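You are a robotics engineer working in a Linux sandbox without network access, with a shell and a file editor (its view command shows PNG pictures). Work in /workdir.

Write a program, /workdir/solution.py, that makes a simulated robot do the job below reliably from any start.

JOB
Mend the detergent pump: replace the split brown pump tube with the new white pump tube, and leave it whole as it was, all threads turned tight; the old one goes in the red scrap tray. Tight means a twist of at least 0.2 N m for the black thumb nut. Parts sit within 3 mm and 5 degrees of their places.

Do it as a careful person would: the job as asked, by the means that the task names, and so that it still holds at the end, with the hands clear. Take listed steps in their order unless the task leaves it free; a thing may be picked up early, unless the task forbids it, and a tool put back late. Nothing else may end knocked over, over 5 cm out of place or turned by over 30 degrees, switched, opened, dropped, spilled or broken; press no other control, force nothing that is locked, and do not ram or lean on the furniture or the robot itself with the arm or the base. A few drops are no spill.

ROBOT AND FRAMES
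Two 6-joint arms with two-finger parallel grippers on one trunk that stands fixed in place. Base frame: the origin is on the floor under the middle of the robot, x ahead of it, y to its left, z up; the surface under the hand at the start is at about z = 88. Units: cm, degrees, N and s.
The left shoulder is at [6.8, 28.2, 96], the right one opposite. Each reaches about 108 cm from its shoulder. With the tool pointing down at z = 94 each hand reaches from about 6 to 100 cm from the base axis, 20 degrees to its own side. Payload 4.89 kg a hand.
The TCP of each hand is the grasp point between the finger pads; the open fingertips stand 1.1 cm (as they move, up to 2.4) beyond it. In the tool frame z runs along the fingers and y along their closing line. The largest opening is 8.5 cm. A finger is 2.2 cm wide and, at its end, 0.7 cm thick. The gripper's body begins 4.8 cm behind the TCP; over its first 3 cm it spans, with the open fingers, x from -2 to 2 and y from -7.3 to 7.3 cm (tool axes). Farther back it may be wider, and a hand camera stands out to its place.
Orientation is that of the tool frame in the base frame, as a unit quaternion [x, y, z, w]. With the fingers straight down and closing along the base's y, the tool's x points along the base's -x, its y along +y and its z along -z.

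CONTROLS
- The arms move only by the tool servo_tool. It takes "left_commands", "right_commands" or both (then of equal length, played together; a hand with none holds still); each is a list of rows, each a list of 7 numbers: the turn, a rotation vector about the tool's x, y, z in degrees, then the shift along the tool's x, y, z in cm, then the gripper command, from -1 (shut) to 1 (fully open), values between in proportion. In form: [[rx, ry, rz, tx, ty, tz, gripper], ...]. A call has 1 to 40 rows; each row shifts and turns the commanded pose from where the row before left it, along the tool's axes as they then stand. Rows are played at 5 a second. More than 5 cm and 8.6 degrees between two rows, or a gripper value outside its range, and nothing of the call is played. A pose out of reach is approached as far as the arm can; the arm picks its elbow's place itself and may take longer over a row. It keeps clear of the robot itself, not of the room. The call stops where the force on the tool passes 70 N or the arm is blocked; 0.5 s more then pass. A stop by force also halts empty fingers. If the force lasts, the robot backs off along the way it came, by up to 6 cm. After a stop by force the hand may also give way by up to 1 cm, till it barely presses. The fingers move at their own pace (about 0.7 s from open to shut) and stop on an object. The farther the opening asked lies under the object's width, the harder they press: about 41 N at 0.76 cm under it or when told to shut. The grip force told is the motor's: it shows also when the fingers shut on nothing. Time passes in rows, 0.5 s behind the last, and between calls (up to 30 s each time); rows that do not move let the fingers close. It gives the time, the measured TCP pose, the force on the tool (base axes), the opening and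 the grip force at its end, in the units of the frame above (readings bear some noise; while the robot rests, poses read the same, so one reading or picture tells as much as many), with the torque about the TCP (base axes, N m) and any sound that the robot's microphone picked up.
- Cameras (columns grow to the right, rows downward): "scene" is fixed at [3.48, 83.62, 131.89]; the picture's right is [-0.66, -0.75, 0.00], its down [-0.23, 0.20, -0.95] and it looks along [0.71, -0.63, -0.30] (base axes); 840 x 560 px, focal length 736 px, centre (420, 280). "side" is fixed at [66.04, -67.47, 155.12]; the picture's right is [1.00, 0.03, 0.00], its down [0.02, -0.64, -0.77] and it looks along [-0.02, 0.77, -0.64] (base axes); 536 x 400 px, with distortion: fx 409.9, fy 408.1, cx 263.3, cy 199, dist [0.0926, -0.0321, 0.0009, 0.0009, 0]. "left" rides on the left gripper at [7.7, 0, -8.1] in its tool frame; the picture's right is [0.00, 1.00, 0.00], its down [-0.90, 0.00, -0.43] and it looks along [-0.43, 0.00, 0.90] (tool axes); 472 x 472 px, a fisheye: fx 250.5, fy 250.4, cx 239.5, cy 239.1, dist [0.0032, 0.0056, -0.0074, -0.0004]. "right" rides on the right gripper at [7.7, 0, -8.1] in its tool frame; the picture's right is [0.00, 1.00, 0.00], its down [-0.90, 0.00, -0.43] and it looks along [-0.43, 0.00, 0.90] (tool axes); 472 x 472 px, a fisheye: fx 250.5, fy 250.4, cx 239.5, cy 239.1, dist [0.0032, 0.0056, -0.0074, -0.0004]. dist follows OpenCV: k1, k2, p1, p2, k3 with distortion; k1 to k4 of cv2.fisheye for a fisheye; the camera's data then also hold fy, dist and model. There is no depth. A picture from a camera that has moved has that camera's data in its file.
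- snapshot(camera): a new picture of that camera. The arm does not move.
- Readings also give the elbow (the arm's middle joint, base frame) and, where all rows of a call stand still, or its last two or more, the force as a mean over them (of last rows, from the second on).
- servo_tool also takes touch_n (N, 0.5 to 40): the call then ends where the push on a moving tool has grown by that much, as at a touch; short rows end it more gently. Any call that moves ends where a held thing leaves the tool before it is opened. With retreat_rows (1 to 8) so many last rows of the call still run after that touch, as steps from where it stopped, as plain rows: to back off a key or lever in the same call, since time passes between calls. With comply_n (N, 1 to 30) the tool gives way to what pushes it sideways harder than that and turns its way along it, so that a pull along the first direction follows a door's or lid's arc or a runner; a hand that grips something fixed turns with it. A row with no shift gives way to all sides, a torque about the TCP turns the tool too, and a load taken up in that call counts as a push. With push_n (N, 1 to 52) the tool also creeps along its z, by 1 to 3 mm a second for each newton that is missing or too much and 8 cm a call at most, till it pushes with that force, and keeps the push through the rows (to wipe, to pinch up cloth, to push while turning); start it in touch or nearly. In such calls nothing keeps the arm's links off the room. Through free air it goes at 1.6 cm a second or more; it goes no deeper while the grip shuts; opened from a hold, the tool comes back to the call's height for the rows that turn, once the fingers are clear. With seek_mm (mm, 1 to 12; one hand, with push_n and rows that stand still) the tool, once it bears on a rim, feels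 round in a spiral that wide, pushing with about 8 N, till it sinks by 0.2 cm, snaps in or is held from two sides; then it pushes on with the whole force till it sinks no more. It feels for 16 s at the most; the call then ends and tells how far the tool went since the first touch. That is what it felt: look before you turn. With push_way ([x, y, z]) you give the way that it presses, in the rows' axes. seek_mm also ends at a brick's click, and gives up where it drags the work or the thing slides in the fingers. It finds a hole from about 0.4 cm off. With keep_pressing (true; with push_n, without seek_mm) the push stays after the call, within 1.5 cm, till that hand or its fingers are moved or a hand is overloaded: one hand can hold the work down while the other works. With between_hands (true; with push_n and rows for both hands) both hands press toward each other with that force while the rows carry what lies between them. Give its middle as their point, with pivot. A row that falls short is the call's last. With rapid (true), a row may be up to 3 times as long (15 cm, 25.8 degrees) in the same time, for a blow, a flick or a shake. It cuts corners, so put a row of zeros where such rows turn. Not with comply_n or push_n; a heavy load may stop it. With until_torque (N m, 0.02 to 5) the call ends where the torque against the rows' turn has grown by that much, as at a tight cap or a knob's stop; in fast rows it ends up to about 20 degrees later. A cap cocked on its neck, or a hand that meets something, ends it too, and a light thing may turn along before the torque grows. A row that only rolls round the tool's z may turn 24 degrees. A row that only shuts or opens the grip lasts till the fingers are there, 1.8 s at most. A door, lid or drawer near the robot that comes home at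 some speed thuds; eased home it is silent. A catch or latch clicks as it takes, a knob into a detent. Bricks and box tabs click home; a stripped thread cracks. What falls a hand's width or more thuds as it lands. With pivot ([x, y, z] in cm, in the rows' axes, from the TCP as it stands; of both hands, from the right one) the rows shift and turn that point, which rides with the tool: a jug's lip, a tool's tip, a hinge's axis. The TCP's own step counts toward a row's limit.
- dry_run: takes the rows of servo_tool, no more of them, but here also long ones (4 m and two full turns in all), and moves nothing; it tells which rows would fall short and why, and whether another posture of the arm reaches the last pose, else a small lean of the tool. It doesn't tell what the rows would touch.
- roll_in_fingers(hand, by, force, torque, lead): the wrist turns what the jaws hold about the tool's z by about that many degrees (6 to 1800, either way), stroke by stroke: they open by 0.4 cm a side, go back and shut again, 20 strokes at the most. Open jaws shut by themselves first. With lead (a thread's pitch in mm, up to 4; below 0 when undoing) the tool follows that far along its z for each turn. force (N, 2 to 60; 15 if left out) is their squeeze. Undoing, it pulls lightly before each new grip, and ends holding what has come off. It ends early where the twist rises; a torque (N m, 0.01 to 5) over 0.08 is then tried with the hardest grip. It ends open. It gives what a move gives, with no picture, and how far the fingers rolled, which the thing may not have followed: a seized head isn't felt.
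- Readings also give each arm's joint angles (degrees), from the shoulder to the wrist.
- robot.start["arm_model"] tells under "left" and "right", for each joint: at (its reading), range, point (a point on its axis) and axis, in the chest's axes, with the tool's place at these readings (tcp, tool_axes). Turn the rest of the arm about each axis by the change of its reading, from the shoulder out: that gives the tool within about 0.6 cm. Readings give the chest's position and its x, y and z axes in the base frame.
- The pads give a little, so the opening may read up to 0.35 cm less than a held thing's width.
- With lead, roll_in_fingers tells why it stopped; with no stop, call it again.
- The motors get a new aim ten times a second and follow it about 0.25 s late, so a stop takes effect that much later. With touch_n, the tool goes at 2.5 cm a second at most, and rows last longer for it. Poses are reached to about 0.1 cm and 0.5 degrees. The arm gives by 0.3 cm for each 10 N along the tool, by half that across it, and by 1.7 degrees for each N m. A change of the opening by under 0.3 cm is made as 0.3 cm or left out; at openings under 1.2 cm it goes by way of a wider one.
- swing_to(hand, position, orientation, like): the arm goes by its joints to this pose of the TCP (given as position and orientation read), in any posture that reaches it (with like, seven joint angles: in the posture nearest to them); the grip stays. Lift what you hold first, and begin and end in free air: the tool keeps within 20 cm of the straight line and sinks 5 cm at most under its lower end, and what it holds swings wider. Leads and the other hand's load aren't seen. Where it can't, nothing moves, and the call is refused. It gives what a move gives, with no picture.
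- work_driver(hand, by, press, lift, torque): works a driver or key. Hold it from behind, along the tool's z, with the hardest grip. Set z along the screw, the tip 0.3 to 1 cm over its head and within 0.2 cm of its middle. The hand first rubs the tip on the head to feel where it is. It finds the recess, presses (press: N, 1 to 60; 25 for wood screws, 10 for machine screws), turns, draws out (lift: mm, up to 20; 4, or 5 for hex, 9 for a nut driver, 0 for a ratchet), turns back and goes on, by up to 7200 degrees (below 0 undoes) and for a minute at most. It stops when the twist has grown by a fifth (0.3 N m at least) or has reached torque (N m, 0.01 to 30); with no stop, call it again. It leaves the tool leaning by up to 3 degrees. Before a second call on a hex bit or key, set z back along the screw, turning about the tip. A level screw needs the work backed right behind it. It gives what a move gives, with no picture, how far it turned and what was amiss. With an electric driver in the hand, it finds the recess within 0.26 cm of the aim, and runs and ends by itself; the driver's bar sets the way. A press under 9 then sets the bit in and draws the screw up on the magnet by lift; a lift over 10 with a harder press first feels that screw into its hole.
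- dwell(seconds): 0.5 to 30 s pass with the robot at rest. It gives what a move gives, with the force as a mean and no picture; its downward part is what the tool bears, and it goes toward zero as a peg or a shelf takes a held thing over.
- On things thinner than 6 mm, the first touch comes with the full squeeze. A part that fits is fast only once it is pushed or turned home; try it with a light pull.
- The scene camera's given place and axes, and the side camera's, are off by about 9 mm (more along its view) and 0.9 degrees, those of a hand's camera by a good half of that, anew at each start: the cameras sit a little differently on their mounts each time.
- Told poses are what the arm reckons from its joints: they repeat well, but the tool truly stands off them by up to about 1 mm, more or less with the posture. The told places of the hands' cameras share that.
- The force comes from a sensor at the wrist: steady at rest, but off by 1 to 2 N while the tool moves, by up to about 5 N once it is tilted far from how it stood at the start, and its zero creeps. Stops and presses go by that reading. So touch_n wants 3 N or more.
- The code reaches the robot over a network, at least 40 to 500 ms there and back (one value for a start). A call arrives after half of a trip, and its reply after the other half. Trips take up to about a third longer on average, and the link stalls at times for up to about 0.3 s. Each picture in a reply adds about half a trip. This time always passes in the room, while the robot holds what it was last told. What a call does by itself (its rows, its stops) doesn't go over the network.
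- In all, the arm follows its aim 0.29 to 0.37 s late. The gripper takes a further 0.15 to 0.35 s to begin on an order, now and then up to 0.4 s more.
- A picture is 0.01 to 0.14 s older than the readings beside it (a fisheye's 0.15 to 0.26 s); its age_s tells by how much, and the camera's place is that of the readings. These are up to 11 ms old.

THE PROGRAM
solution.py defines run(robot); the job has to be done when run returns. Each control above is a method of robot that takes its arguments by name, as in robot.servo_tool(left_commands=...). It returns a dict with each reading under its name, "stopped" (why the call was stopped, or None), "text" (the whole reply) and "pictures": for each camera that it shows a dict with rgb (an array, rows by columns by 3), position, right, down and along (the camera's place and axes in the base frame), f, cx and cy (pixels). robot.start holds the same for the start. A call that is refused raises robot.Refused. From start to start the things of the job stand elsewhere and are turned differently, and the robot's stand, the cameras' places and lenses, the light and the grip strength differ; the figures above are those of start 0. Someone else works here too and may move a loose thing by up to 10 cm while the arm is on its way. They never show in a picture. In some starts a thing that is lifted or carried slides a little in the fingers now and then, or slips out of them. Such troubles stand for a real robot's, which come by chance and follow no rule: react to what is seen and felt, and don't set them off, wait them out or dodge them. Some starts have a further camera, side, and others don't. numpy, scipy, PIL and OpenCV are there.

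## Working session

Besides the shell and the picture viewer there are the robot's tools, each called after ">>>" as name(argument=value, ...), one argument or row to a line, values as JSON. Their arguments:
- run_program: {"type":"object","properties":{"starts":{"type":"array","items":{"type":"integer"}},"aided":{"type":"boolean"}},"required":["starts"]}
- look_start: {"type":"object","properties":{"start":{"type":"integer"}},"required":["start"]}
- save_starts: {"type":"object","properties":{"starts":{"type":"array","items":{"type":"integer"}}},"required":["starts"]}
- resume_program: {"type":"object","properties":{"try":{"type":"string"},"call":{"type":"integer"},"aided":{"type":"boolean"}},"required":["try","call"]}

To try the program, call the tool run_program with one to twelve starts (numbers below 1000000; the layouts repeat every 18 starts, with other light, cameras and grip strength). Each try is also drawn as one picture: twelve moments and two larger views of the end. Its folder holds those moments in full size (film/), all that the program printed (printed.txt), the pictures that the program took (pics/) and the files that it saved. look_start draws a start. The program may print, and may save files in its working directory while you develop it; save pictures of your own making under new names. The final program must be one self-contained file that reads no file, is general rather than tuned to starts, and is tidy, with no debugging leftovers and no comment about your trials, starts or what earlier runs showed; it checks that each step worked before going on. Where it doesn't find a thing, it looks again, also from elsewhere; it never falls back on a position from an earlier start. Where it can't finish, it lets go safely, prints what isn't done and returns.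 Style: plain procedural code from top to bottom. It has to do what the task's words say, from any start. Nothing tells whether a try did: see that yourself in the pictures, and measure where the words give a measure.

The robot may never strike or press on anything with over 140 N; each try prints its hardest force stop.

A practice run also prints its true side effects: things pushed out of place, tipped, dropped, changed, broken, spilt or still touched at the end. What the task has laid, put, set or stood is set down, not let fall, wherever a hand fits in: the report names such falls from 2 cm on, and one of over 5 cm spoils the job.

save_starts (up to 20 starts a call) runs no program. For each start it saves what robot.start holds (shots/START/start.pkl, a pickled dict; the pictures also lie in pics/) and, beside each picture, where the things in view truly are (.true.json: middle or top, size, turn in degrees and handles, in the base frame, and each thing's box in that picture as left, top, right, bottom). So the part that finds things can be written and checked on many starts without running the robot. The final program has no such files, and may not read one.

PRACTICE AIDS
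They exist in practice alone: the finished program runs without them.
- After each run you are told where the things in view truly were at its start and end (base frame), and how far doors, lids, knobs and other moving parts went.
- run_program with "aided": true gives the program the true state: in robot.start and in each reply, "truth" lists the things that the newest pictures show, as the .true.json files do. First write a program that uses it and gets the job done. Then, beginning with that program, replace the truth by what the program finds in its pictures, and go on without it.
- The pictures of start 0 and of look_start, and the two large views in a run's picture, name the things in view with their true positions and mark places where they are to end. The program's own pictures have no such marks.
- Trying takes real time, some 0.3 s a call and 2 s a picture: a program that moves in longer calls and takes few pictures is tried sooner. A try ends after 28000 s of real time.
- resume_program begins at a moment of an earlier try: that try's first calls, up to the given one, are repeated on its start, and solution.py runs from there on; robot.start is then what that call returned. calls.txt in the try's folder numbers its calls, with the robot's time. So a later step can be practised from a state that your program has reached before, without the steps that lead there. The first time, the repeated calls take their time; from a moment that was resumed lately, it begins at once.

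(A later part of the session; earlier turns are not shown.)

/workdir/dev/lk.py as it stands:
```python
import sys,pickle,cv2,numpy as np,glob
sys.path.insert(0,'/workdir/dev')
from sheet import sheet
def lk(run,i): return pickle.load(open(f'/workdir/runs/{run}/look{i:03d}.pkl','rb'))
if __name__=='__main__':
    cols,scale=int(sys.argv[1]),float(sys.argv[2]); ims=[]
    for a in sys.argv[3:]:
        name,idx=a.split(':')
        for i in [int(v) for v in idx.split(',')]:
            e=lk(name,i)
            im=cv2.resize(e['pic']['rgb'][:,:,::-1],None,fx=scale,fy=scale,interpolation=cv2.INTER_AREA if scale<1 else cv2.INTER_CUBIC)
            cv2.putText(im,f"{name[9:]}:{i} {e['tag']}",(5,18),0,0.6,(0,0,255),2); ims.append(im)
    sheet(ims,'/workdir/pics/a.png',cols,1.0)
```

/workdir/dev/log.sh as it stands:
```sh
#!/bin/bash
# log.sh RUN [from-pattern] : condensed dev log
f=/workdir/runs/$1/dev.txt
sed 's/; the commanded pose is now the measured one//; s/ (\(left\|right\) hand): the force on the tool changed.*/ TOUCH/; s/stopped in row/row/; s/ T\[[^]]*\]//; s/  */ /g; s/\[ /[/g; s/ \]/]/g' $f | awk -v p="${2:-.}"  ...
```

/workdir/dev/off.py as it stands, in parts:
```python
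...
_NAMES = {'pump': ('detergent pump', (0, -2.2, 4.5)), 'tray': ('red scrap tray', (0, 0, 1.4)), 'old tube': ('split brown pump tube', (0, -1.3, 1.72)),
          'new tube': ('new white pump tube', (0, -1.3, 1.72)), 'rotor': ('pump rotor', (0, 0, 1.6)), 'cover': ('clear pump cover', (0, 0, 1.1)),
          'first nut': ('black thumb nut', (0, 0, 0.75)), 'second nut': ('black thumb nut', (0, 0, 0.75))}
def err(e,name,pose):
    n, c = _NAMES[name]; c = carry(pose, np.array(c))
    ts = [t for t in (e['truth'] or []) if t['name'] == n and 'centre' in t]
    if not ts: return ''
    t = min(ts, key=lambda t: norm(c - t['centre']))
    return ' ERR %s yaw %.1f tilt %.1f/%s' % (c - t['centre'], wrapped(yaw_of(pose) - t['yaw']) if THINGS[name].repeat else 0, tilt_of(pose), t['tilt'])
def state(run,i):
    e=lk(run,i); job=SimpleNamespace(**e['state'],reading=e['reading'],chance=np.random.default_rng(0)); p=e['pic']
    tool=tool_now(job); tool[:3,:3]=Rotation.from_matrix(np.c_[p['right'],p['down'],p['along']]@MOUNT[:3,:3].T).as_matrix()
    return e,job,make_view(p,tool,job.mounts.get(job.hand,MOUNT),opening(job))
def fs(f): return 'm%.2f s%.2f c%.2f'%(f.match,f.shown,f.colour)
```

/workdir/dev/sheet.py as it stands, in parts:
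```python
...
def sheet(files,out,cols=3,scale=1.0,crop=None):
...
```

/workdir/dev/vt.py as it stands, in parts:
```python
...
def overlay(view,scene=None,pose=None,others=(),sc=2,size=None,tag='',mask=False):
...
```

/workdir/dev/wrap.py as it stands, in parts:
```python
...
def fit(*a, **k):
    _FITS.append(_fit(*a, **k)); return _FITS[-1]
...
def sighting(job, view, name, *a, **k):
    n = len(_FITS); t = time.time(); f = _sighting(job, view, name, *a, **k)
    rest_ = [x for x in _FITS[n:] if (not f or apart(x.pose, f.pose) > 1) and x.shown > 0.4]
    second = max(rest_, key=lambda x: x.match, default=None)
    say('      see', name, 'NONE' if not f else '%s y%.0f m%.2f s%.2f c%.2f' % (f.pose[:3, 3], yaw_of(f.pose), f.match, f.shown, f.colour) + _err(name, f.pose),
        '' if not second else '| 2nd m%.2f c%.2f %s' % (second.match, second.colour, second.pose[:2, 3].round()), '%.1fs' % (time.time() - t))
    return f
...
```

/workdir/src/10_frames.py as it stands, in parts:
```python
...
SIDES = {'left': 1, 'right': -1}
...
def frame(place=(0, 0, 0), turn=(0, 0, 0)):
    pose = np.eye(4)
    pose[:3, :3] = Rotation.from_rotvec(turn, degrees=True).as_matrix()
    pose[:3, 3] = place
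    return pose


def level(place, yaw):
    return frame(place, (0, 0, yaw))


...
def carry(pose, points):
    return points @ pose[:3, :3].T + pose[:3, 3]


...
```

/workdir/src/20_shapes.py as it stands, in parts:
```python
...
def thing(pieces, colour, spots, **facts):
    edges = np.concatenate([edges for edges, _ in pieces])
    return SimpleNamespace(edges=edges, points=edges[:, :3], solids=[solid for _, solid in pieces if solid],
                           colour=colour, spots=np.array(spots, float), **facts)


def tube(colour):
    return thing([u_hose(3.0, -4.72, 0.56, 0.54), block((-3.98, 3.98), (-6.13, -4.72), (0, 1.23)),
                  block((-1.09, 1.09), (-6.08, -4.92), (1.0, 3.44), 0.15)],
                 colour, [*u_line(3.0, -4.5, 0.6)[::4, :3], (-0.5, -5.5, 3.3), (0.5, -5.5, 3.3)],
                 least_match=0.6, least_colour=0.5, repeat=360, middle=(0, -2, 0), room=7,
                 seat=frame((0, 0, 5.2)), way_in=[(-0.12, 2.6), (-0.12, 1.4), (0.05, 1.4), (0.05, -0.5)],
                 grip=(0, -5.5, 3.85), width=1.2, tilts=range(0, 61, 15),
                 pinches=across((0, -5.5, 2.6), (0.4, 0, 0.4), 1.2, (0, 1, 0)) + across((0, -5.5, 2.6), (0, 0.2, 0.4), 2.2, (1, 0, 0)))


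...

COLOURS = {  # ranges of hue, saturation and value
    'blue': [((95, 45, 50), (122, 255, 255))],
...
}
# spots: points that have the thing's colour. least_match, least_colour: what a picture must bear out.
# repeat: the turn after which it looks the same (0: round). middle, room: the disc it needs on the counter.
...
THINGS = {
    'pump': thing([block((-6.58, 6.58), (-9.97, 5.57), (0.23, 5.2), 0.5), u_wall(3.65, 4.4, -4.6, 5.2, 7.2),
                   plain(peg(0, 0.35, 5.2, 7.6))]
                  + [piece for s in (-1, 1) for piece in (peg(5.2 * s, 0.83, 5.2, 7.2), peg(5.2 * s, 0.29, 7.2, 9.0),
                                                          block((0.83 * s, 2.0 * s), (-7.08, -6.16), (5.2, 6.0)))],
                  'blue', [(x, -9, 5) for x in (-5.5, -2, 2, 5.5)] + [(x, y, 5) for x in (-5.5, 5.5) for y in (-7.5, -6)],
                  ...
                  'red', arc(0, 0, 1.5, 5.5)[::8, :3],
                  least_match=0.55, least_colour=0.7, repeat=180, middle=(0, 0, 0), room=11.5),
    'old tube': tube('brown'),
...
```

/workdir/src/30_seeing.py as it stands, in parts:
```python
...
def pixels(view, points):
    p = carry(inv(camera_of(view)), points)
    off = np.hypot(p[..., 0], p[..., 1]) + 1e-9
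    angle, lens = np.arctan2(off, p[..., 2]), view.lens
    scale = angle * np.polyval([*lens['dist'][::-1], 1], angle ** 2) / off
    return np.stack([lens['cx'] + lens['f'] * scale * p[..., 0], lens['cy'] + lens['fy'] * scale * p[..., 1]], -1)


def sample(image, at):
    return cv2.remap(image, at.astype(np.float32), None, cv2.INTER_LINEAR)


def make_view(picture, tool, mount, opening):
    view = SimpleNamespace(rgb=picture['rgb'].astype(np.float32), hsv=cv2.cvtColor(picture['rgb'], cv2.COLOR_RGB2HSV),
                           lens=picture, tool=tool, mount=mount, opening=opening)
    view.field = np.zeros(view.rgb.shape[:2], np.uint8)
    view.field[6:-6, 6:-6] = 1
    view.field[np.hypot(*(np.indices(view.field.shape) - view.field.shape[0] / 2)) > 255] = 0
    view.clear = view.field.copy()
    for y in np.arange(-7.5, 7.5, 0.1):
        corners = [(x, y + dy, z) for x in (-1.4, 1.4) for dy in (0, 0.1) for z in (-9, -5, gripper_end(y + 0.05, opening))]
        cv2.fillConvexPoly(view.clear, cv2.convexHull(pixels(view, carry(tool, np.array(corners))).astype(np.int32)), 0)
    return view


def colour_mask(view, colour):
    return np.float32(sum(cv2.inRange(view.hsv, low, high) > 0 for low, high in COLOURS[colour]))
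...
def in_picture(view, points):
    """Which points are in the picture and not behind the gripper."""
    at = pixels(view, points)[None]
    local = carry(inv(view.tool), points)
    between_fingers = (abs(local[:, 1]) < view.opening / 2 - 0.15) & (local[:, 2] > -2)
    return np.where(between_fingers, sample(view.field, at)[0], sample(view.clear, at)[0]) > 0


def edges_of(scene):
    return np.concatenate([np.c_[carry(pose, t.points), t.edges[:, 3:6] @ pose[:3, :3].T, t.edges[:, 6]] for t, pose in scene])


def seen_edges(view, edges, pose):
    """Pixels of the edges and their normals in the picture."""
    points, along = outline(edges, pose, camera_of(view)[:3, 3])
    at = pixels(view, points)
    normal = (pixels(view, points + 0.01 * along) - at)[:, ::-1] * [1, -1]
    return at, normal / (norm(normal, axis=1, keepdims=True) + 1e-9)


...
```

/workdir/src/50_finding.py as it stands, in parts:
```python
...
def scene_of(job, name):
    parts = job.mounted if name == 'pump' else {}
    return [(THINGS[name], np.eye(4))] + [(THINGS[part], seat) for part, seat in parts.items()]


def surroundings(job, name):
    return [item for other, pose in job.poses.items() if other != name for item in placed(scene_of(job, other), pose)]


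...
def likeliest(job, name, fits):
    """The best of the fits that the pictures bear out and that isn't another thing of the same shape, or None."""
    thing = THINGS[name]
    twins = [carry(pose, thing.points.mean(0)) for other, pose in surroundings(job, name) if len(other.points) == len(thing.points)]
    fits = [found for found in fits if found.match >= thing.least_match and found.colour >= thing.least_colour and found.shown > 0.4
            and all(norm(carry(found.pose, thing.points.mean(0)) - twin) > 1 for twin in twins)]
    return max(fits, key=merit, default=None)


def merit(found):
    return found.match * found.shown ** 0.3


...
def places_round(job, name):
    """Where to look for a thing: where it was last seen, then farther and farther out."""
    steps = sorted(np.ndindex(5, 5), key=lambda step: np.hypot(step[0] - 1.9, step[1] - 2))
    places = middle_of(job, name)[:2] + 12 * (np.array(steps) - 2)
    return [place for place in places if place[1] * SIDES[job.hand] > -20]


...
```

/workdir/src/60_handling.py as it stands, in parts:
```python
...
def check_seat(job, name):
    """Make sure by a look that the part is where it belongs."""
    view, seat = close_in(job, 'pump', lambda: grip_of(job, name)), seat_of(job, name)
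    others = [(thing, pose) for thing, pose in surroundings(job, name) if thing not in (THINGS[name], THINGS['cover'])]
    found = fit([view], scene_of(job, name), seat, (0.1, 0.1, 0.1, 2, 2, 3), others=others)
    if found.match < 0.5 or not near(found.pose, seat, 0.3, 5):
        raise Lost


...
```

View /workdir/pics/a.png

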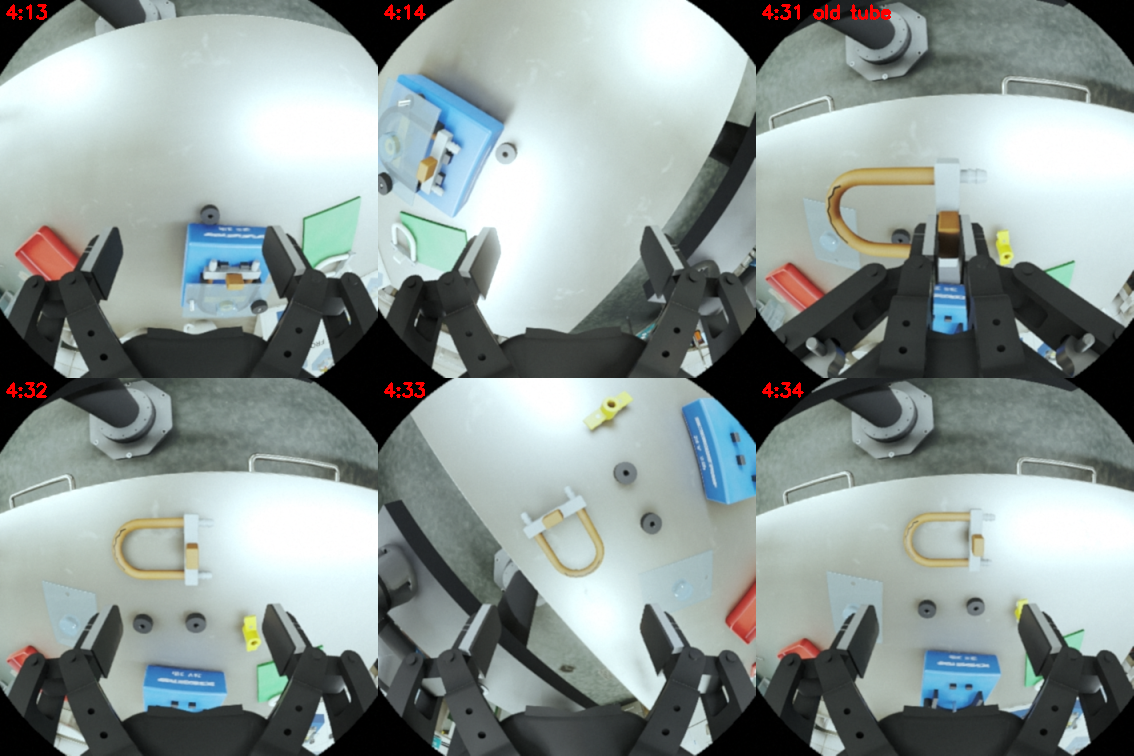

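```bash
cd /workdir; cat > dev/r4.py <<'EOF'
import sys; sys.path.insert(0,'/workdir/dev')
from off import *
from off import _NAMES
for run in ['017_start0','017_start5','018_start4','018_start23','019_start4']:
    D={}
    for f in sorted(glob.glob(f'/workdir/runs/{run}/look*.pkl')):
        e,job,view=state(run,int(f[-7:-4]))
        if job.hand not in job.mounts: continue
        for name in ('old tube','new tube','rotor','first nut'):
            n,c=_NAMES[name]
            for t in e['truth'] or []:
                if t['name']==n and 'centre' in t and t['centre'][2]<92 and t['tilt']<5 and norm(np.array(t['centre'][:2])-view.tool[:2,3])<14:
                    P=carry(level(t['centre'],t['yaw'])@frame(-np.array(c)),THINGS[name].spots); ok=in_picture(view,P)
                    if ok.mean()>.8: D.setdefault(name,[]).append(np.median(sample(view.hsv,pixels(view,P[ok])[None])[0],axis=0))
    for k,v in D.items():
        v=np.array(v); print(run,k,len(v),'H',np.percentile(v[:,0],[0,50,100]),'S',np.percentile(v[:,1],[0,10,50,100]),'V',np.percentile(v[:,2],[0,50,100]))
EOF
python dev/r4.py
```

```text
017_start0 first nut 30 H [22.  41.5 91. ] S [ 6.5  7.4 11.  20.5] V [ 49.    87.25 155.5 ]
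017_start0 rotor 2 H [28. 28. 28.] S [199.   199.15 199.75 200.5 ] V [215. 218. 221.]
017_start0 old tube 3 H [19. 20. 20.] S [130.  130.6 133.  137. ] V [150. 160. 168.]
017_start0 new tube 1 H [24. 24. 24.] S [13. 13. 13. 13.] V [211. 211. 211.]
017_start5 first nut 20 H [10.5 19.  69.5] S [ 3.    5.85  8.5  15.  ] V [ 50.5   86.75 159.  ]
017_start5 new tube 2 H [79.  79.5 80. ] S [7.  7.1 7.5 8. ] V [189. 197. 205.]
018_start4 first nut 72 H [84.5 96.  99. ] S [17.5 19.5 26.  28. ] V [ 78.5  118.25 220.5 ]
018_start4 rotor 24 H [32. 32. 35.] S [ 95.   107.5  175.75 190.5 ] V [214. 235. 251.]
018_start4 old tube 31 H [25. 25. 27.] S [52. 54. 73. 82.] V [179. 199. 212.]
018_start4 new tube 19 H [90. 92. 93.] S [20. 21. 23. 23.] V [220. 245. 255.]
018_start23 first nut 55 H [16.  20.  32.5] S [12.  21.7 25.5 42.5] V [ 51.  70. 180.]
018_start23 rotor 24 H [28. 29. 29.] S [164.   167.15 192.25 215.  ] V [189.   211.75 241.5 ]
018_start23 old tube 14 H [20. 20. 20.] S [111.  112.3 130.5 139. ] V [173. 188. 204.]
018_start23 new tube 13 H [42. 43. 44.] S [ 9.  9. 10. 10.] V [202. 216. 239.]
019_start4 first nut 46 H [ 84.    96.25 102.  ] S [17.   20.5  25.75 38.  ] V [ 77.5  128.75 230.  ]
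019_start4 rotor 15 H [32.  34.  41.5] S [ 41.5  61.5 114.5 180.5] V [212.5 228.  251. ]
019_start4 old tube 21 H [23. 26. 28.] S [35. 54. 66. 85.] V [174. 199. 218.]
```

```bash
cd /workdir; python - <<'EOF'
def sub(f, a, b):
    s=open(f).read(); assert s.count(a)>=1, (f,a); open(f,'w').write(s.replace(a,b))
f='src/30_seeing.py'
sub(f,'''    view = SimpleNamespace(rgb=picture['rgb'].astype(np.float32), hsv=cv2.cvtColor(picture['rgb'], cv2.COLOR_RGB2HSV),
                           lens=picture, tool=tool, mount=mount, opening=opening)
''','''    """A picture with the camera's pose, masks of what it shows and of what the gripper leaves clear, and balanced colours."""
    view = SimpleNamespace(rgb=picture['rgb'].astype(np.float32), lens=picture, tool=tool, mount=mount, opening=opening)
''')
sub(f,'''.astype(np.int32)), 0)
    return view
''','''.astype(np.int32)), 0)
    grey = np.median(view.rgb[view.clear > 0], axis=0) + 1
    view.hsv = cv2.cvtColor(np.uint8(np.minimum(view.rgb * grey.mean() / grey, 255)), cv2.COLOR_RGB2HSV)
    return view
''')
sub('src/60_handling.py','''    others = [(thing, pose) for thing, pose in surroundings(job, name) if thing not in (THINGS[name], THINGS['cover'])]
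''','''    others = [(thing, pose) for thing, pose in surroundings(job, name) if thing is not THINGS[name]]
''')
s=open('dev/r4.py').read()
s=s.replace("('old tube','new tube','rotor','first nut')","('old tube','new tube','rotor','pump','tray','cover')").replace("t['centre'][2]<92","t['centre'][2]<92.6").replace("'019_start4']","'019_start4','019_start0']")
open('dev/r4.py','w').write(s)
EOF
python dev/r4.py | sort -k2,3 | sed 's/  */ /g'
```

```text
019_start0 cover 1 H [107. 107. 107.] S [21. 21. 21. 21.] V [174. 174. 174.]
019_start4 cover 15 H [ 91. 101. 108.] S [ 7.5 11.4 17.5 29. ] V [179. 205. 241.]
018_start23 cover 18 H [ 76. 101. 105.] S [ 5. 6.55 13.5 23. ] V [136. 152.25 162.5 ]
018_start4 cover 21 H [ 4. 114. 165.] S [ 6. 7.5 10. 15.5] V [206. 245. 255.]
017_start0 cover 3 H [107. 108. 110.] S [20. 20.2 21. 21.5] V [152.5 164. 179. ]
017_start5 cover 4 H [103. 103.75 106. ] S [ 8. 8.9 12.5 18. ] V [139.5 186.5 210.5]
017_start0 new tube 1 H [144. 144. 144.] S [25. 25. 25. 25.] V [215. 215. 215.]
017_start5 new tube 2 H [135. 139.5 144. ] S [14. 14.2 15. 16. ] V [191. 199. 207.]
018_start23 new tube 13 H [104. 112. 127.] S [16. 17.2 20. 24. ] V [206. 222. 246.]
018_start4 new tube 19 H [ 83. 107. 121.] S [ 3. 4.8 7. 15. ] V [216. 241. 251.]
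019_start0 new tube 4 H [128. 145. 150.] S [ 9. 9.6 15. 24. ] V [206. 227.5 237. ]
017_start0 old tube 3 H [19. 19. 23.] S [107. 108.2 113. 114. ] V [137. 151. 156.]
018_start23 old tube 14 H [19. 20. 21.] S [ 94. 95.6 112. 121. ] V [165. 179. 194.]
018_start4 old tube 31 H [19. 20. 21.] S [62. 64. 85. 93.] V [184. 208. 222.]
019_start0 old tube 3 H [19. 19. 23.] S [100. 102.2 111. 114. ] V [129. 149. 192.]
019_start4 old tube 21 H [16. 19. 20.] S [ 50. 64. 77. 102.] V [182. 207. 228.]
017_start5 pump 10 H [100. 102.25 105. ] S [ 86. 93.2 122.75 166. ] V [169. 183.5 197.5]
019_start4 pump 15 H [100.5 103. 114. ] S [ 24.5 33. 58. 127. ] V [202.5 222. 241.5]
017_start0 pump 25 H [102.5 106. 112. ] S [ 50. 53.2 66.5 124.5] V [171.5 188. 211.5]
018_start23 pump 3 H [101. 103. 103.] S [138. 138.4 140. 163. ] V [179.5 181.5 189. ]
018_start4 pump 3 H [102.5 107. 108. ] S [33. 34.4 40. 50.5] V [218.5 227.5 239.5]
019_start0 pump 5 H [102.5 103.5 104.5] S [ 88.5 89.7 92. 121.5] V [182.5 189. 206.5]
019_start0 rotor 1 H [30. 30. 30.] S [197.5 197.5 197.5 197.5] V [185. 185. 185.]
019_start4 rotor 15 H [25. 27. 29.] S [ 46. 64.7 116.5 183. ] V [209.5 229. 249.5]
017_start0 rotor 2 H [29. 29. 29.] S [194. 194.15 194.75 195.5 ] V [205. 208. 211.]
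018_start23 rotor 24 H [28.5 30. 31.5] S [152.5 158.3 185.75 213. ] V [183. 204.25 232.5 ]
018_start4 rotor 24 H [29. 29. 30.] S [ 98. 109.35 178. 190.5 ] V [210.5 230.75 247.5 ]
017_start5 tray 1 H [2. 2. 2.] S [168. 168. 168. 168.] V [151. 151. 151.]
019_start4 tray 2 H [3. 4. 5.] S [ 48.5 54.95 80.75 113. ] V [197. 206.75 216.5 ]
017_start0 tray 3 H [2. 2. 3.] S [152. 152.4 154. 159. ] V [133.5 148. 154. ]
019_start0 tray 3 H [2. 2. 3.] S [152. 152.3 153.5 158.5] V [128.5 148. 155. ]
```

```bash
cd /workdir; grep -rh -i "rolled" runs/*/printed.txt runs/*/calls.txt | cut -c1-400 | head -8; python - <<'EOF'
def sub(f, a, b):
    s=open(f).read(); assert s.count(a)>=1, (f,a); open(f,'w').write(s.replace(a,b))
f='src/20_shapes.py'
s=open(f).read(); a=s.index("COLOURS = {"); b=s.index("# spots:")
s=s[:a]+'''COLOURS = {  # ranges of hue, saturation and value; wide, as glare pales every colour
    'blue': [((95, 30, 50), (118, 255, 255))],
    'red': [((0, 45, 60), (10, 255, 255)), ((170, 45, 60), (180, 255, 255))],
    'brown': [((8, 35, 35), (26, 255, 255))],
    'yellow': [((21, 35, 70), (40, 255, 255))],
    'black': [((0, 0, 0), (180, 255, 115))],
    'white': [((0, 0, 90), (180, 45, 255))],
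    'clear': [((0, 0, 60), (180, 110, 255))],
}
'''+s[b:]
s=s.replace("least_match=0.6, least_colour=0.5","least_match=0.6, least_colour=0.35").replace("least_match=0.55, least_colour=0.7","least_match=0.55, least_colour=0.4")
open(f,'w').write(s)
f='src/50_finding.py'
sub(f,"- twin) > 1 for twin in twins)]","- twin) > thing.room / 3 for twin in twins)]")
sub(f,"for place in places if place[1] * SIDES[job.hand] > -20]","for place in places if place[1] * SIDES[job.hand] > -20][:13]")
EOF
dev/mk.sh dev/wrap.py; cat > dev/r5.py <<'EOF'
import sys; sys.path.insert(0,'/workdir/dev')
from off import *
for run in ['017_start0','017_start5','018_start4','018_start23','019_start4']:
    seen={}
    for i in range(6):
        e,job,view=state(run,i)
        if i in (0,3): continue
        for n in ('pump','new tube','tray'):
            f=sighting(job,view,n,28)
            if f: seen.setdefault(n,[]).append((merit(f),i,fs(f)+err(e,n,f.pose)))
    for n,v in seen.items(): print(run,n,[round(x[0],2) for x in v],max(v)[1:])
EOF
python dev/r5.py | sed 's/  */ /g'
```

```text
   clock: 68.4 | left_position: [70.09, 21.03, 98.47] | left_orientation: [0.002, 1.0, -0.004, -0.003] | left_force: [-0.2, -0.3, 0.2] | left_mean force: [0.04, -0.19, 0.21] | left_wrist_torque: [0.04, -0.03, -0.01] | left_opening: 4.08 | left_grip_force: 0.0 | left_joint angles: [6.4, 26.0, 0.0, 81.0, 106.8, 89.4, 6.2] | fingers rolled: -360.0 | strokes: 4
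   clock: 136.4 | left_position: [70.12, 21.04, 98.89] | left_orientation: [0.939, -0.344, 0.003, -0.004] | left_force: [0.2, 0.2, -0.3] | left_mean force: [0.3, 0.08, -0.48] | left_wrist_torque: [-0.02, 0.03, 0.0] | left_opening: 4.08 | left_grip_force: 0.1 | left_joint angles: [6.8, 25.7, 0.0, 81.1, 107.1, 90.3, 146.5] | fingers rolled: -860.0 | strokes: 6
   clock: 198.9 | left_position: [70.13, 21.05, 99.14] | left_orientation: [0.94, -0.342, -0.001, 0.007] | left_force: [-0.2, 0.6, 0.1] | left_mean force: [-0.03, 0.64, 0.09] | left_wrist_torque: [-0.08, -0.03, 0.0] | left_opening: 4.08 | left_grip_force: 0.1 | left_joint angles: [6.3, 25.8, 0.0, 80.2, 105.8, 89.2, 146.3] | fingers rolled: -720.0 | strokes: 5
   clock: 230.7 | left_position: [70.15, 21.03, 99.81] | left_orientation: [0.94, -0.342, 0.002, 0.002] | left_force: [0.0, 0.8, -0.3] | left_wrist_torque: [-0.11, 0.0, 0.01] | left_opening: 2.67 | left_grip_force: 40.6 | left_joint angles: [6.6, 25.4, 0.0, 80.0, 105.6, 89.7, 146.5] | fingers rolled: -360.0 | strokes: 3 | stopped: it has come off its thread and is still held
dict_keys(['stopped', 'text', 'clock', 'left_position', 'left_orientation', 'left_force', 'left_wrist_torque', 'left_opening', 'left_grip_force', 'left_joint angles', 'left_elbow', 'right_position', 'right_orientation', 'right_force', 'right_wrist_torque', 'right_opening', 'right_grip_force', 'right_joint angles', 'right_elbow', 'chest position', 'chest axes', 'fingers rolled', 'strokes', 'truth',
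roll_ {'hand': 'left', 'by': 1800, 'lead': 1.0, 'torque': 0.3} t651 p[70.11, 21.04, 98.66] yaw-159.3 lean(-0.4,0.5) F[-0.36, 0.15, -0.52] T[0.0, -0.03, 0.02] op4.08 g0 fingers rolled: 1060.0; strokes: 7 dt80
roll_ {'hand': 'left', 'by': 1800, 'lead': 1.0, 'torque': 0.3} t715 p[70.02, 21.1, 98.44] yaw-159.8 lean(0.1,0.2) F[-0.13, 0.43, 0.35] T[0.0, -0.01, 0.01] op4.08 g0 fingers rolled: 900.0; strokes: 6 dt83
rif0.2 t757 p[70.08, 21.13, 98.32] yaw-0.5 lean(0.1,-0.0) F[-0.31, 0.59, 0.05] T[-0.04, -0.05, 0.04] op3.93 g0 fingers rolled: 1.0; strokes: 2; stopped: the twist at the wrist rose to the torque asked for
1294 solution.py
017_start0 tray [np.float64(0.9), np.float64(0.87), np.float64(0.62)] (1, 'm0.94 s0.85 c1.00 ERR [ 0.54 1.1 -1.08] yaw -179.8 tilt 1.8/0')
017_start0 pump [np.float64(0.75), np.float64(0.77)] (5, 'm0.79 s0.91 c1.00 ERR [ 0.8 0.28 -0.35] yaw -0.5 tilt 0.5/0')
017_start0 new tube [np.float64(0.84), np.float64(0.7)] (4, 'm0.84 s1.00 c1.00 ERR [ 0.44 0.62 -0.18] yaw -1.4 tilt 0.9/0')
017_start5 tray [np.float64(0.89), np.float64(0.95)] (2, 'm0.95 s1.00 c1.00 ERR [ 0.27 -1.24 -0.72] yaw -179.8 tilt 1.2/0')
017_start5 pump [np.float64(0.71), np.float64(0.85)] (5, 'm0.85 s1.00 c1.00 ERR [-0.63 -0.4 0.21] yaw 0.2 tilt 1.1/0')
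017_start5 new tube [np.float64(0.87), np.float64(0.78)] (4, 'm0.87 s1.00 c1.00 ERR [-0.36 -0.54 0.25] yaw -0.4 tilt 0.5/0')
018_start4 pump [np.float64(0.48), np.float64(0.66), np.float64(0.73)] (5, 'm0.78 s0.80 c1.00 ERR [-0.5 0.06 0. ] yaw 0.1 tilt 0.5/0')
018_start4 tray [np.float64(0.89), np.float64(0.66)] (2, 'm0.93 s0.86 c1.00 ERR [0.03 0.67 0.12] yaw 0.6 tilt 0.3/0')
018_start4 new tube [np.float64(0.85)] (4, 'm0.92 s0.78 c1.00 ERR [ 0.26 0.11 -0.57] yaw 2.0 tilt 5.5/8')
018_start23 tray [np.float64(0.88), np.float64(0.88)] (2, 'm0.88 s1.00 c1.00 ERR [ 0.17 -0.77 -0.14] yaw -179.7 tilt 0.3/0')
018_start23 pump [np.float64(0.69), np.float64(0.88)] (5, 'm0.88 s1.00 c1.00 ERR [-0.2 -0.2 -0.18] yaw 0.5 tilt 1.4/0')
018_start23 new tube [np.float64(0.86), np.float64(0.84)] (4, 'm0.86 s1.00 c1.00 ERR [-0.13 -0.19 -0.17] yaw -0.2 tilt 1.0/0')
019_start4 pump [np.float64(0.49), np.float64(0.7), np.float64(0.72)] (5, 'm0.77 s0.80 c1.00 ERR [-0.5 0.06 -0.01] yaw 0.1 tilt 0.6/0')
019_start4 tray [np.float64(0.85), np.float64(0.62)] (2, 'm0.89 s0.85 c1.00 ERR [0.02 0.66 0.1 ] yaw 0.6 tilt 0.3/0')
019_start4 new tube [np.float64(0.86)] (4, 'm0.93 s0.80 c1.00 ERR [ 0.25 0.07 -0.53] yaw 1.9 tilt 5.5/8')
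```

>>> run_program(
  starts=[0,1],
  aided=true,
)

```text
start 0: the program ran to its end; ended at 940 s after 430 calls; force stops 0; side effects: none; picture: runs/020_start0/film.png
truly, at the start (base frame, cm): detergent pump middle [68.1, 15.8, 92.5], turned -89.0 degrees; new white pump tube middle [64.7, 39.8, 90.5], turned 101.0 degrees; pump rotor middle [70.3, 15.8, 94.8], turned -89.0 degrees; clear pump cover middle [70.3, 15.8, 96.3], turned -89.0 degrees; black thumb nut middle [70.2, 21.0, 96.3], turned -89.0 degrees; black thumb nut middle [70.4, 10.6, 96.3], turned -89.0 degrees; split brown pump tube middle [69.0, 15.8, 94.9], turned -89.0 degrees; red scrap tray top [72.9, -19.1, 88.4], turned -120.0 degrees; red scrap tray middle [72.9, -19.1, 89.4], turned -120.0 degrees; spoon drawer middle [49.6, -10.0, 73.7], slid to 0.0 (shut 0.0, open 36.8); spares board middle [71.7, 35.9, 88.4], turned -119.0 degrees
truly, at the end (base frame, cm): detergent pump middle [68.1, 15.8, 92.5], turned -89.0 degrees; new white pump tube middle [69.0, 15.8, 94.9], turned -89.0 degrees; pump rotor middle [70.3, 15.8, 94.8], turned -89.0 degrees; clear pump cover middle [70.3, 15.8, 96.3], turned -89.0 degrees; black thumb nut middle [70.2, 21.0, 96.3], turned 125.0 degrees; black thumb nut middle [70.4, 10.6, 96.3], turned 161.0 degrees; split brown pump tube middle [73.0, -18.5, 90.1], turned 8.0 degrees; red scrap tray top [72.9, -19.1, 88.4], turned -120.0 degrees; fork drawer middle [49.6, 39.3, 73.7], slid to 0.0 (shut 0.0, open 36.8); hardness meter middle [64.7, -52.3, 88.9], turned -93.0 degrees; hardness meter power button middle [64.3, -60.4, 90.2], slid to -0.0 (shut 0.0, open 0.4); test kit drawer middle [49.5, -59.2, 73.8], slid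 to 0.0 (shut 0.0, open 36.8); spares board middle [71.7, 35.9, 88.4], turned -119.0 degrees; probe thermometer middle [72.7, -52.3, 88.9], turned -86.0 degrees
truly, parts that move: spoon drawer slides from 0 (shut) to 368 (open) mm: 0 at the start, 0 to 0 on the way, 0 at the end; fork drawer slides from 0 (shut) to 368 (open) mm: 0 at the start, 0 to 0 on the way, 0 at the end; hardness meter power button slides from 0 (shut) to 4 (open) mm: -0 at the start, -0 to -0 on the way, -0 at the end; probe thermometer power button slides from 0 (shut) to 4 (open) mm: -0 at the start, -0 to -0 on the way, -0 at the end; test kit drawer slides from 0 (shut) to 368 (open) mm: 0 at the start, 0 to 0 on the way, 0 at the end
The pump is mended.

start 1: the program ran to its end; ended at 976 s after 273 calls; force stops 0; side effects: none; picture: runs/020_start1/film.png
truly, at the start (base frame, cm): detergent pump middle [80.9, 8.7, 92.5], turned -69.0 degrees; new white pump tube middle [85.7, 32.2, 90.5], turned 101.0 degrees; pump rotor middle [83.0, 9.5, 94.8], turned -69.0 degrees; clear pump cover middle [83.0, 9.5, 96.3], turned -69.0 degrees; black thumb nut middle [81.1, 14.3, 96.3], turned -69.0 degrees; black thumb nut middle [84.8, 4.6, 96.3], turned -69.0 degrees; split brown pump tube middle [81.7, 9.0, 94.9], turned -69.0 degrees; red scrap tray top [75.7, -26.8, 88.4], turned -116.0 degrees; red scrap tray middle [75.7, -26.8, 89.4], turned -116.0 degrees; spoon drawer middle [59.6, -10.0, 73.7], slid to 0.0 (shut 0.0, open 36.8)
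truly, at the end (base frame, cm): detergent pump middle [80.9, 8.7, 92.5], turned -69.0 degrees; new white pump tube middle [85.7, 32.2, 90.5], turned 101.0 degrees; pump rotor middle [83.0, 9.5, 94.8], turned -69.0 degrees; clear pump cover middle [62.1, -5.0, 89.1], turned -30.0 degrees; black thumb nut middle [63.4, 15.0, 88.7], turned -171.0 degrees; black thumb nut middle [62.5, 7.0, 88.7], turned -178.0 degrees; split brown pump tube middle [81.7, 9.0, 94.9], turned -69.0 degrees; red scrap tray top [75.7, -26.8, 88.4], turned -116.0 degrees; fork drawer middle [59.6, 39.3, 73.7], slid to 0.0 (shut 0.0, open 36.8)
truly, parts that move: spoon drawer slides from 0 (shut) to 368 (open) mm: 0 at the start, 0 to 0 on the way, 0 at the end; fork drawer slides from 0 (shut) to 368 (open) mm: 0 at the start, 0 to 0 on the way, 0 at the end; hardness meter power button slides from 0 (shut) to 4 (open) mm: -0 at the start, -0 to -0 on the way, -0 at the end; probe thermometer power button slides from 0 (shut) to 4 (open) mm: -0 at the start, -0 to -0 on the way, -0 at the end; test kit drawer slides from 0 (shut) to 368 (open) mm: 0 at the start, 0 to 0 on the way, 0 at the end
Stopped because the cover can't be found.
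Not done: take off the cover, take off the rotor, take off the old tube, put the old tube in the tray, put on the new tube, put on the rotor, put on the cover, put on the first nut, put on the second nut.
```

```bash
cd /workdir; dev/log.sh 020_start0 "scrap old" 170 | grep -v "look .* at [^H]*$" | grep -v "see pump" | cut -c1-230; echo; dev/log.sh 020_start1 "pick cover" 190 | grep -v "see pump" | grep -v "look .* at [^H]*$" | head -16
```

```text
#219 t454 scrap old tube
 look 32 at [73.99 -21.46 102.69] w3 HOLD [0.06 0.06 -0.11] [0.62 -0.2 0.14] m0.90 ERR [-0.1 0.03 0.12] yaw -0.3 tilt 0.8/0
 see tray [72.96 -19.16 88.06] y60 m0.80 s0.87 c0.92 ERR [0.05 -0.06 0.06] yaw -179.7 tilt 0.1/0 | 2nd m0.56 c0.75 [72. -21.] 0.5s
 look 33 at [73.53 -22.68 102.53] w3 HOLD [0.06 0.06 -0.12] [0.68 -0.25 0.09] m0.89 ERR [-0.14 0.04 0.12] yaw 0.0 tilt 0.1/1
 see tray [72.96 -19.15 88.06] y-120 m0.87 s0.88 c0.91 ERR [0.06 -0.05 0.06] yaw 0.2 tilt 0.1/0 | 2nd m0.66 c0.73 [74. -20.] 0.5s
 #228 t470 servo {'touch_n': 3.5} p[73.55, -22.64, 92.29] F[-0.2, 0.2, 0.8] op1.23 row 10 TOUCH
 lower gap 0.15
 see old tube [72.7 -17.19 88.43] y9 m0.67 s1.00 c1.00 ERR [-0.1 0.02 0.05] yaw 0.5 tilt 0.0/0 | 2nd m0.49 c0.53 [73. -16.] 0.3s
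 see tray [72.96 -19.13 88.07] y60 m0.91 s0.98 c0.83 ERR [0.06 -0.03 0.07] yaw -179.7 tilt 0.1/0 | 2nd m0.62 c0.79 [72. -21.] 0.4s
 -> scrap True
#235 t481 retrieve new tube
 TRACE new tube [63.27 39.52 88.83] y100 m0.81 s1.00 c1.00 ERR [-0.15 -0.04 0.05] yaw -0.6 tilt 0.2/0 | 2nd m0.38 c0.96 [62.5 39.3 88.1] t15 40.5s
 -> retrieve True
#245 t497 pick new tube
 see new tube [63.3 39.51 88.84] y100 m0.90 s1.00 c1.00 ERR [-0.11 -0.06 0.06] yaw -0.6 tilt 0.1/0 | 2nd m0.42 c1.00 [62. 39.] 0.3s
 taken op 1.23
#254 t542 mount new tube
 look 39 at [64.75 15.7 102.64] w-77 HOLD [0.04 -0.01 0.06] [-0.26 -0.24 -0.13] m0.97 ERR [-0.05 -0.07 0.09] yaw 0.3 tilt 0.7/1
 #262 t559 servo {'touch_n': 3.5} p[64.81, 15.68, 97.13] F[-0.6, 0.1, 0.9] op1.23 row 12 TOUCH
 lower gap 0.00
 seat m0.90 s0.88 off [0.04 0.03 -0.] [0.57 0.15 -0.29] ERR [-0.06 0. 0.06] yaw 0.1 tilt 0.2/0
 -> mount True
#269 t566 pick rotor
 see rotor [54.87 29.93 88.] y1 m0.95 s1.00 c1.00 ERR [-0.03 -0.07 -0.] yaw 0.5 tilt 0.0/0 | 2nd m0.36 c0.67 [52. 30.] 0.2s
 taken op 1.89
#278 t584 mount rotor
 look 42 at [70.19 15.76 102.44] w-78 HOLD [-0.05 0.01 0.04] [-0.19 -0.14 0.58] m0.82 ERR [0. -0.08 0.] yaw 0.5 tilt 0.3/1
 #284 t598 servo {'touch_n': 3.5} p[70.24, 15.85, 96.93] F[-0.2, 1.1, 1.2] op1.89 row 23 TOUCH
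 lower gap -0.01
 seat m0.90 s1.00 off [-0.04 -0.01 0.06] [0.46 -0.75 0.38] ERR [-0.07 -0. 0.02] yaw -0.9 tilt 0.1/0
 -> mount True
#291 t605 pick cover
 see cover [48.4 2.98 87.99] y-29 m0.77 s1.00 c1.00 ERR [-0.1 -0.02 -0.01] yaw -0.5 tilt 0.0/0 | 2nd m0.22 c1.00 [38. -7.] 0.3s
 taken op 3.21
#300 t623 mount cover
 look 45 at [70.17 15.77 101.76] w-78 HOLD [0.04 0.02 0.05] [0.35 -0.77 0.12] m0.81 ERR [-0.02 0.01 -0.04] yaw 0.1 tilt 1.0/0
 #306 t636 servo {'touch_n': 3.5} p[70.23, 15.72, 98.16] F[-0.2, 0.5, 0.3] op3.21 row 20 TOUCH
 lower gap -0.06
 seat m0.80 s0.96 off [-0.05 -0.02 0.] [-0.04 -0.73 -0.17] ERR [-0.08 0.02 -0.03] yaw 0.2 tilt 0.2/0
 -> mount True
#313 t642 pick first nut
 see first nut [49.49 15.97 88.] y-32 m0.96 s1.00 c1.00 ERR [-0.01 -0.03 0.05] yaw 0.0 tilt 0.0/0 | 2nd m0.46 c0.60 [51. 23.] 0.2s
 taken op 2.49
#322 t662 mount first nut
 look 48 at [70.29 10.58 101.39] w-0 HOLD [-0.01 0.02 -0.04] [0.64 0.5 -0.] m0.83 ERR [-0. -0. 0.03] yaw 0.0 tilt 0.9/1
 #328 t671 servo {'touch_n': 3.5} p[70.31, 10.59, 98.81] F[0.4, 0.4, 0.8] op2.49 row 11 TOUCH
 lower gap 0.04
#332 t677 tighten first nut
 taken op 2.49
 #364 t780 roll_ {'by': 900, 'force': 40, 'torque': 0.35, 'lead': 1.0} p[70.33, 10.54, 98.33] F[-0.1, 0.6, -0.1] op3.81 fingers rolled: 277.0; strokes: 4; stopped: the tw
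 seat m0.82 s1.00 off [-0.01 -0. 0.01] [-0.41 0.64 0.] ERR [-0.09 -0.04 0.04] yaw 0.0 tilt 0.0/0
 -> mount True
#370 t786 pick second nut
 see second nut [50.99 22.97 87.99] y-32 m0.96 s1.00 c1.00 ERR [-0.01 -0.03 0.04] yaw 0.0 tilt 0.0/0 | 2nd m0.30 c0.45 [60. 16.] 0.2s
 taken op 2.52
#379 t806 mount second nut
 look 52 at [70.22 20.99 101.46] w0 HOLD [0. 0.02 0.01] [0.52 -0.3 0.] m0.71 ERR [0.03 0. -0.05] yaw 0.0 tilt 0.7/1
 #385 t816 servo {'touch_n': 3.5} p[70.24, 20.94, 98.8] F[0.1, 0.2, 1.2] op2.49 row 12 TOUCH
 lower gap -0.08
#389 t821 tighten second nut
 taken op 2.49
 #421 t927 roll_ {'by': 900, 'force': 40, 'torque': 0.35, 'lead': 1.0} p[70.14, 20.97, 98.28] F[0.0, 0.3, -0.4] op3.93 fingers rolled: 259.0; strokes: 4; stopped: the twi
 seat m0.88 s1.00 off [-0.03 0.01 0.01] [-0.76 0.47 -0.] ERR [-0.01 -0.06 -0.] yaw 0.0 tilt 0.0/0
 -> mount True
#427 t933 let_go
real 1395 s, 430 calls

#131 t305 pick cover
 taken op 3.20
#140 t321 park cover
 look 18 at [61.96 -4.97 101.81] w-0 HOLD [0.05 -0.01 0.12] [-0.21 -0.46 -0.17] m0.70 ERR [0.01 -0.06 -0.06] yaw 0.5 tilt 0.6/0
 #146 t333 servo {'touch_n': 3.5} p[62.13, -4.98, 91.02] F[0.2, -1.0, 0.7] op3.20 row 12 TOUCH
 lower gap -0.06
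 see cover NONE | 2nd m0.44 c1.00 [62. -5.] 0.3s
 !! park Lost() tool [62.08 -5. 101.06] op 8.48
#152 t340 retrieve cover
 TRACE cover NONE | 2nd m0.41 c1.00 [62.1 -5. 87.9] t0 40.8s
 TRACE cover NONE | 2nd m0.19 c1.00 [46.6 6. 94.2] t60 35.7s
 TRACE cover NONE | 2nd m0.17 c0.96 [64. -20.8 90.3] t2 39.0s
 TRACE cover NONE | 2nd m0.22 c0.90 [69.1 5.7 93.8] t60 34.5s
 TRACE cover NONE | 2nd m0.21 c0.87 [78.9 -13.9 93.9] t59 38.5s
 TRACE cover NONE | 2nd m0.21 c0.96 [45.8 -18.4 92.6] t60 38.0s
 TRACE cover [62.06 -5. 87.92] y151 m0.70 s1.00 c1.00 ERR [-0.04 -0. -0.08] yaw -179.5 tilt 0.2/0 | 2nd m0.16 c1.00 [45.6 3.1 91.8] t61 36.9s
```

```bash
cd /workdir; cat > dev/r6.py <<'EOF'
import sys; sys.path.insert(0,'/workdir/dev')
from off import *
ims=[]
pose=level((62.1,-5,88),-29.5)
for i in (19,20,21,22):
    e,job,v=state('020_start1',i); f=fit([v],scene_of(job,'cover'),pose,(0.5,0.5,0.03,0.1,0.1,3))
    ims+= [overlay(v,None,sc=1,size=380,tag=str(i)),overlay(v,scene_of(job,'cover'),f.pose,sc=4,size=380,tag=fs(f))]
sheet(ims[::2]+ims[1::2],'/workdir/pics/a.png',4,1.0)
EOF
python dev/r6.py
```

```text
(no output)
```

View /workdir/pics/a.png

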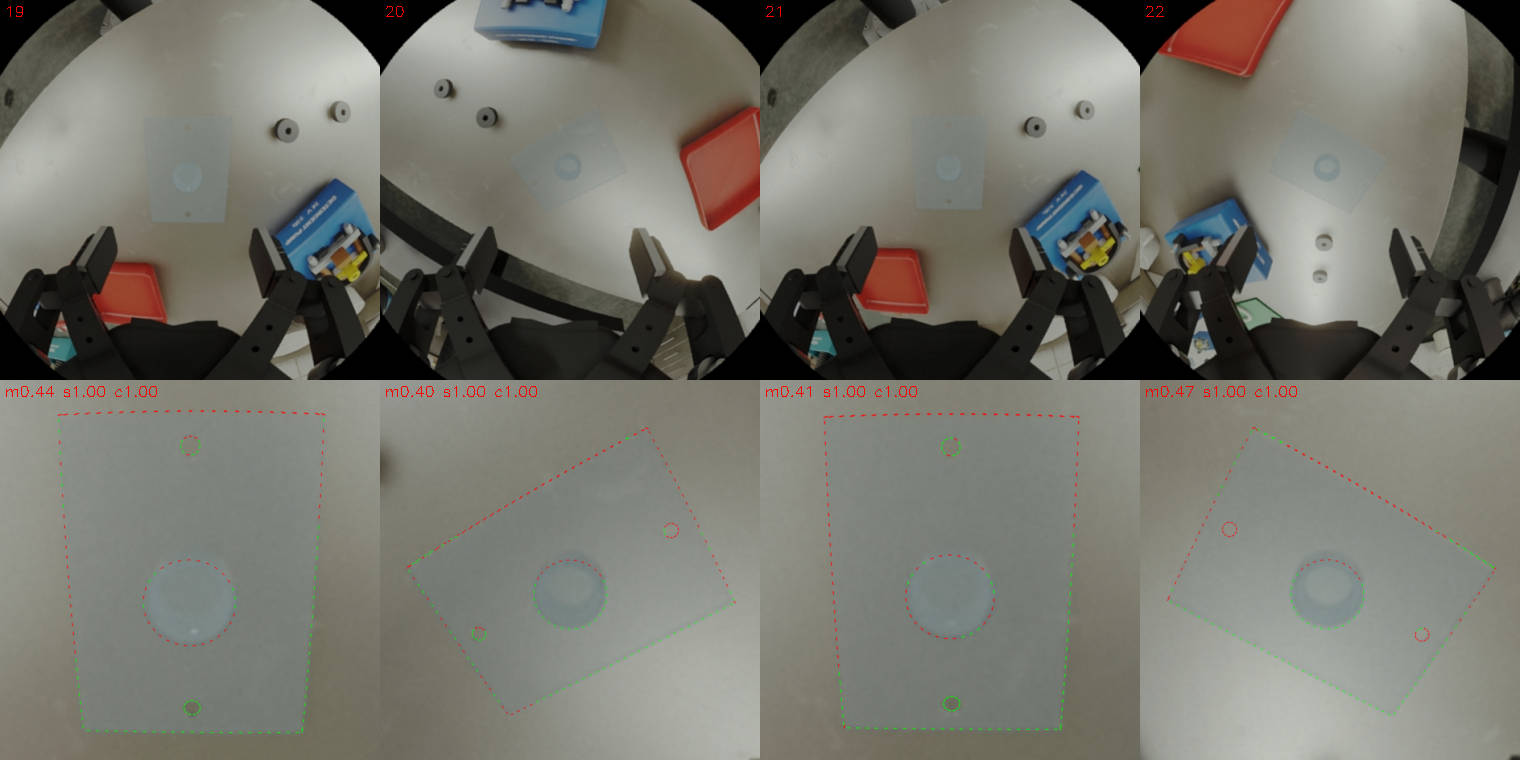

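```bash
cd /workdir; cat > dev/r7.py <<'EOF'
import sys,json; sys.path.insert(0,'/workdir/dev')
from off import *
from PIL import Image
O=np.array([[1,1,1],[1,0,-1],[1,-2,1]])/np.array([[3**.5],[2**.5],[6**.5]])
def noise(rgb,clear):
    o=(rgb@O.T).astype(np.float32); gx=cv2.Sobel(o,-1,1,0,scale=1/8); m=clear>0
    return np.percentile(abs(gx[m]),30,axis=0)/0.385, np.median(rgb[m])
for run,i in (('020_start1',19),('020_start1',22),('020_start0',19),('019_start4',25),('018_start23',19),('017_start5',19),('020_start0',31),('020_start0',1)):
    e,job,v=state(run,i); n,med=noise(v.rgb,v.clear); s=''
    if 'cover' in job.poses and norm(job.poses['cover'][:2,3]-v.tool[:2,3])<8:
        E=edges_of(scene_of(job,'cover')); f=fit([v],scene_of(job,'cover'),job.poses['cover'],(0.5,0.5,0.03,0.1,0.1,3)); at,nr=seen_edges(v,E[E[:,2]==0],f.pose)
        d=(sample(v.rgb,(at+2.5*nr)[None])-sample(v.rgb,(at-2.5*nr)[None]))[0]@O.T; s='cover step %s %s'%(np.median(abs(d),axis=0),fs(f))
    print(run,i,job.hand,'noise',n,'median',med,s)
for st in range(0,36,2):
    out=[]
    for cam in ('left','right'):
        p=glob.glob(f'/workdir/shots/{st}/pics/*_{cam}.png')
        if not p: continue
        rgb=np.array(Image.open(p[0]).convert('RGB')).astype(np.float32); cl=np.zeros((472,472)); cl[100:300,100:372]=1
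        n,med=noise(rgb,cl); out.append('%s %3.0f'%(n,med))
    print(st,*out)
EOF
python dev/r7.py
```

```text
020_start1 19 left noise [1.12 0.23 0.27] median 135.0 cover step [6.78 6.52 0.45] m0.44 s1.00 c1.00
020_start1 22 left noise [1.31 0.23 0.27] median 126.0 cover step [4.98 5.6  0.32] m0.47 s1.00 c1.00
020_start0 19 left noise [1.69 0.46 0.4 ] median 164.0 cover step [17.05 11.38  0.78] m0.77 s1.00 c1.00
019_start4 25 left noise [1.31 0.23 0.27] median 191.0 
018_start23 19 left noise [1.5  0.23 0.27] median 154.0 cover step [24.05 13.64  0.56] m0.81 s1.00 c1.00
017_start5 19 left noise [2.06 0.46 0.53] median 140.0 cover step [13.35  5.54  0.74] m0.56 s1.00 c1.00
020_start0 31 right noise [2.62 0.69 0.53] median 123.0 
020_start0 1 right noise [2.44 0.69 0.53] median 158.0 
0 [1.69 0.46 0.4 ] 177 [2.25 0.46 0.53] 143
2 [2.25 0.46 0.53] 171 [1.5  0.23 0.27] 153
4 [1.12 0.23 0.27] 209 [1.5  0.46 0.4 ] 156
6 [1.31 0.23 0.27] 162 [1.31 0.23 0.27] 134
8 [2.44 0.46 0.53] 135 [1.5  0.23 0.27] 129
10 [1.87 0.46 0.4 ] 178 [1.5  0.23 0.27] 138
12 [2.06 0.46 0.4 ] 144 [1.5  0.23 0.27] 152
14 [1.87 0.46 0.4 ] 200 [1.31 0.23 0.27] 156
16 [2.25 0.46 0.53] 156 [1.31 0.23 0.27] 158
18 [2.25 0.69 0.53] 155 [1.5  0.46 0.4 ] 144
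20 [1.87 0.46 0.4 ] 165 [1.69 0.23 0.27] 123
22 [1.69 0.46 0.4 ] 177 [1.31 0.23 0.27] 133
24 [2.25 0.46 0.53] 156 [1.31 0.23 0.27] 149
26 [1.69 0.46 0.4 ] 167 [1.5  0.23 0.27] 157
28 [2.62 0.69 0.66] 150 [2.06 0.46 0.4 ] 158
30 [2.06 0.46 0.4 ] 159 [1.5  0.23 0.27] 149
32 [1.5  0.23 0.27] 148 [1.87 0.46 0.4 ] 183
34 [2.25 0.46 0.53] 165 [1.69 0.23 0.27] 168
```

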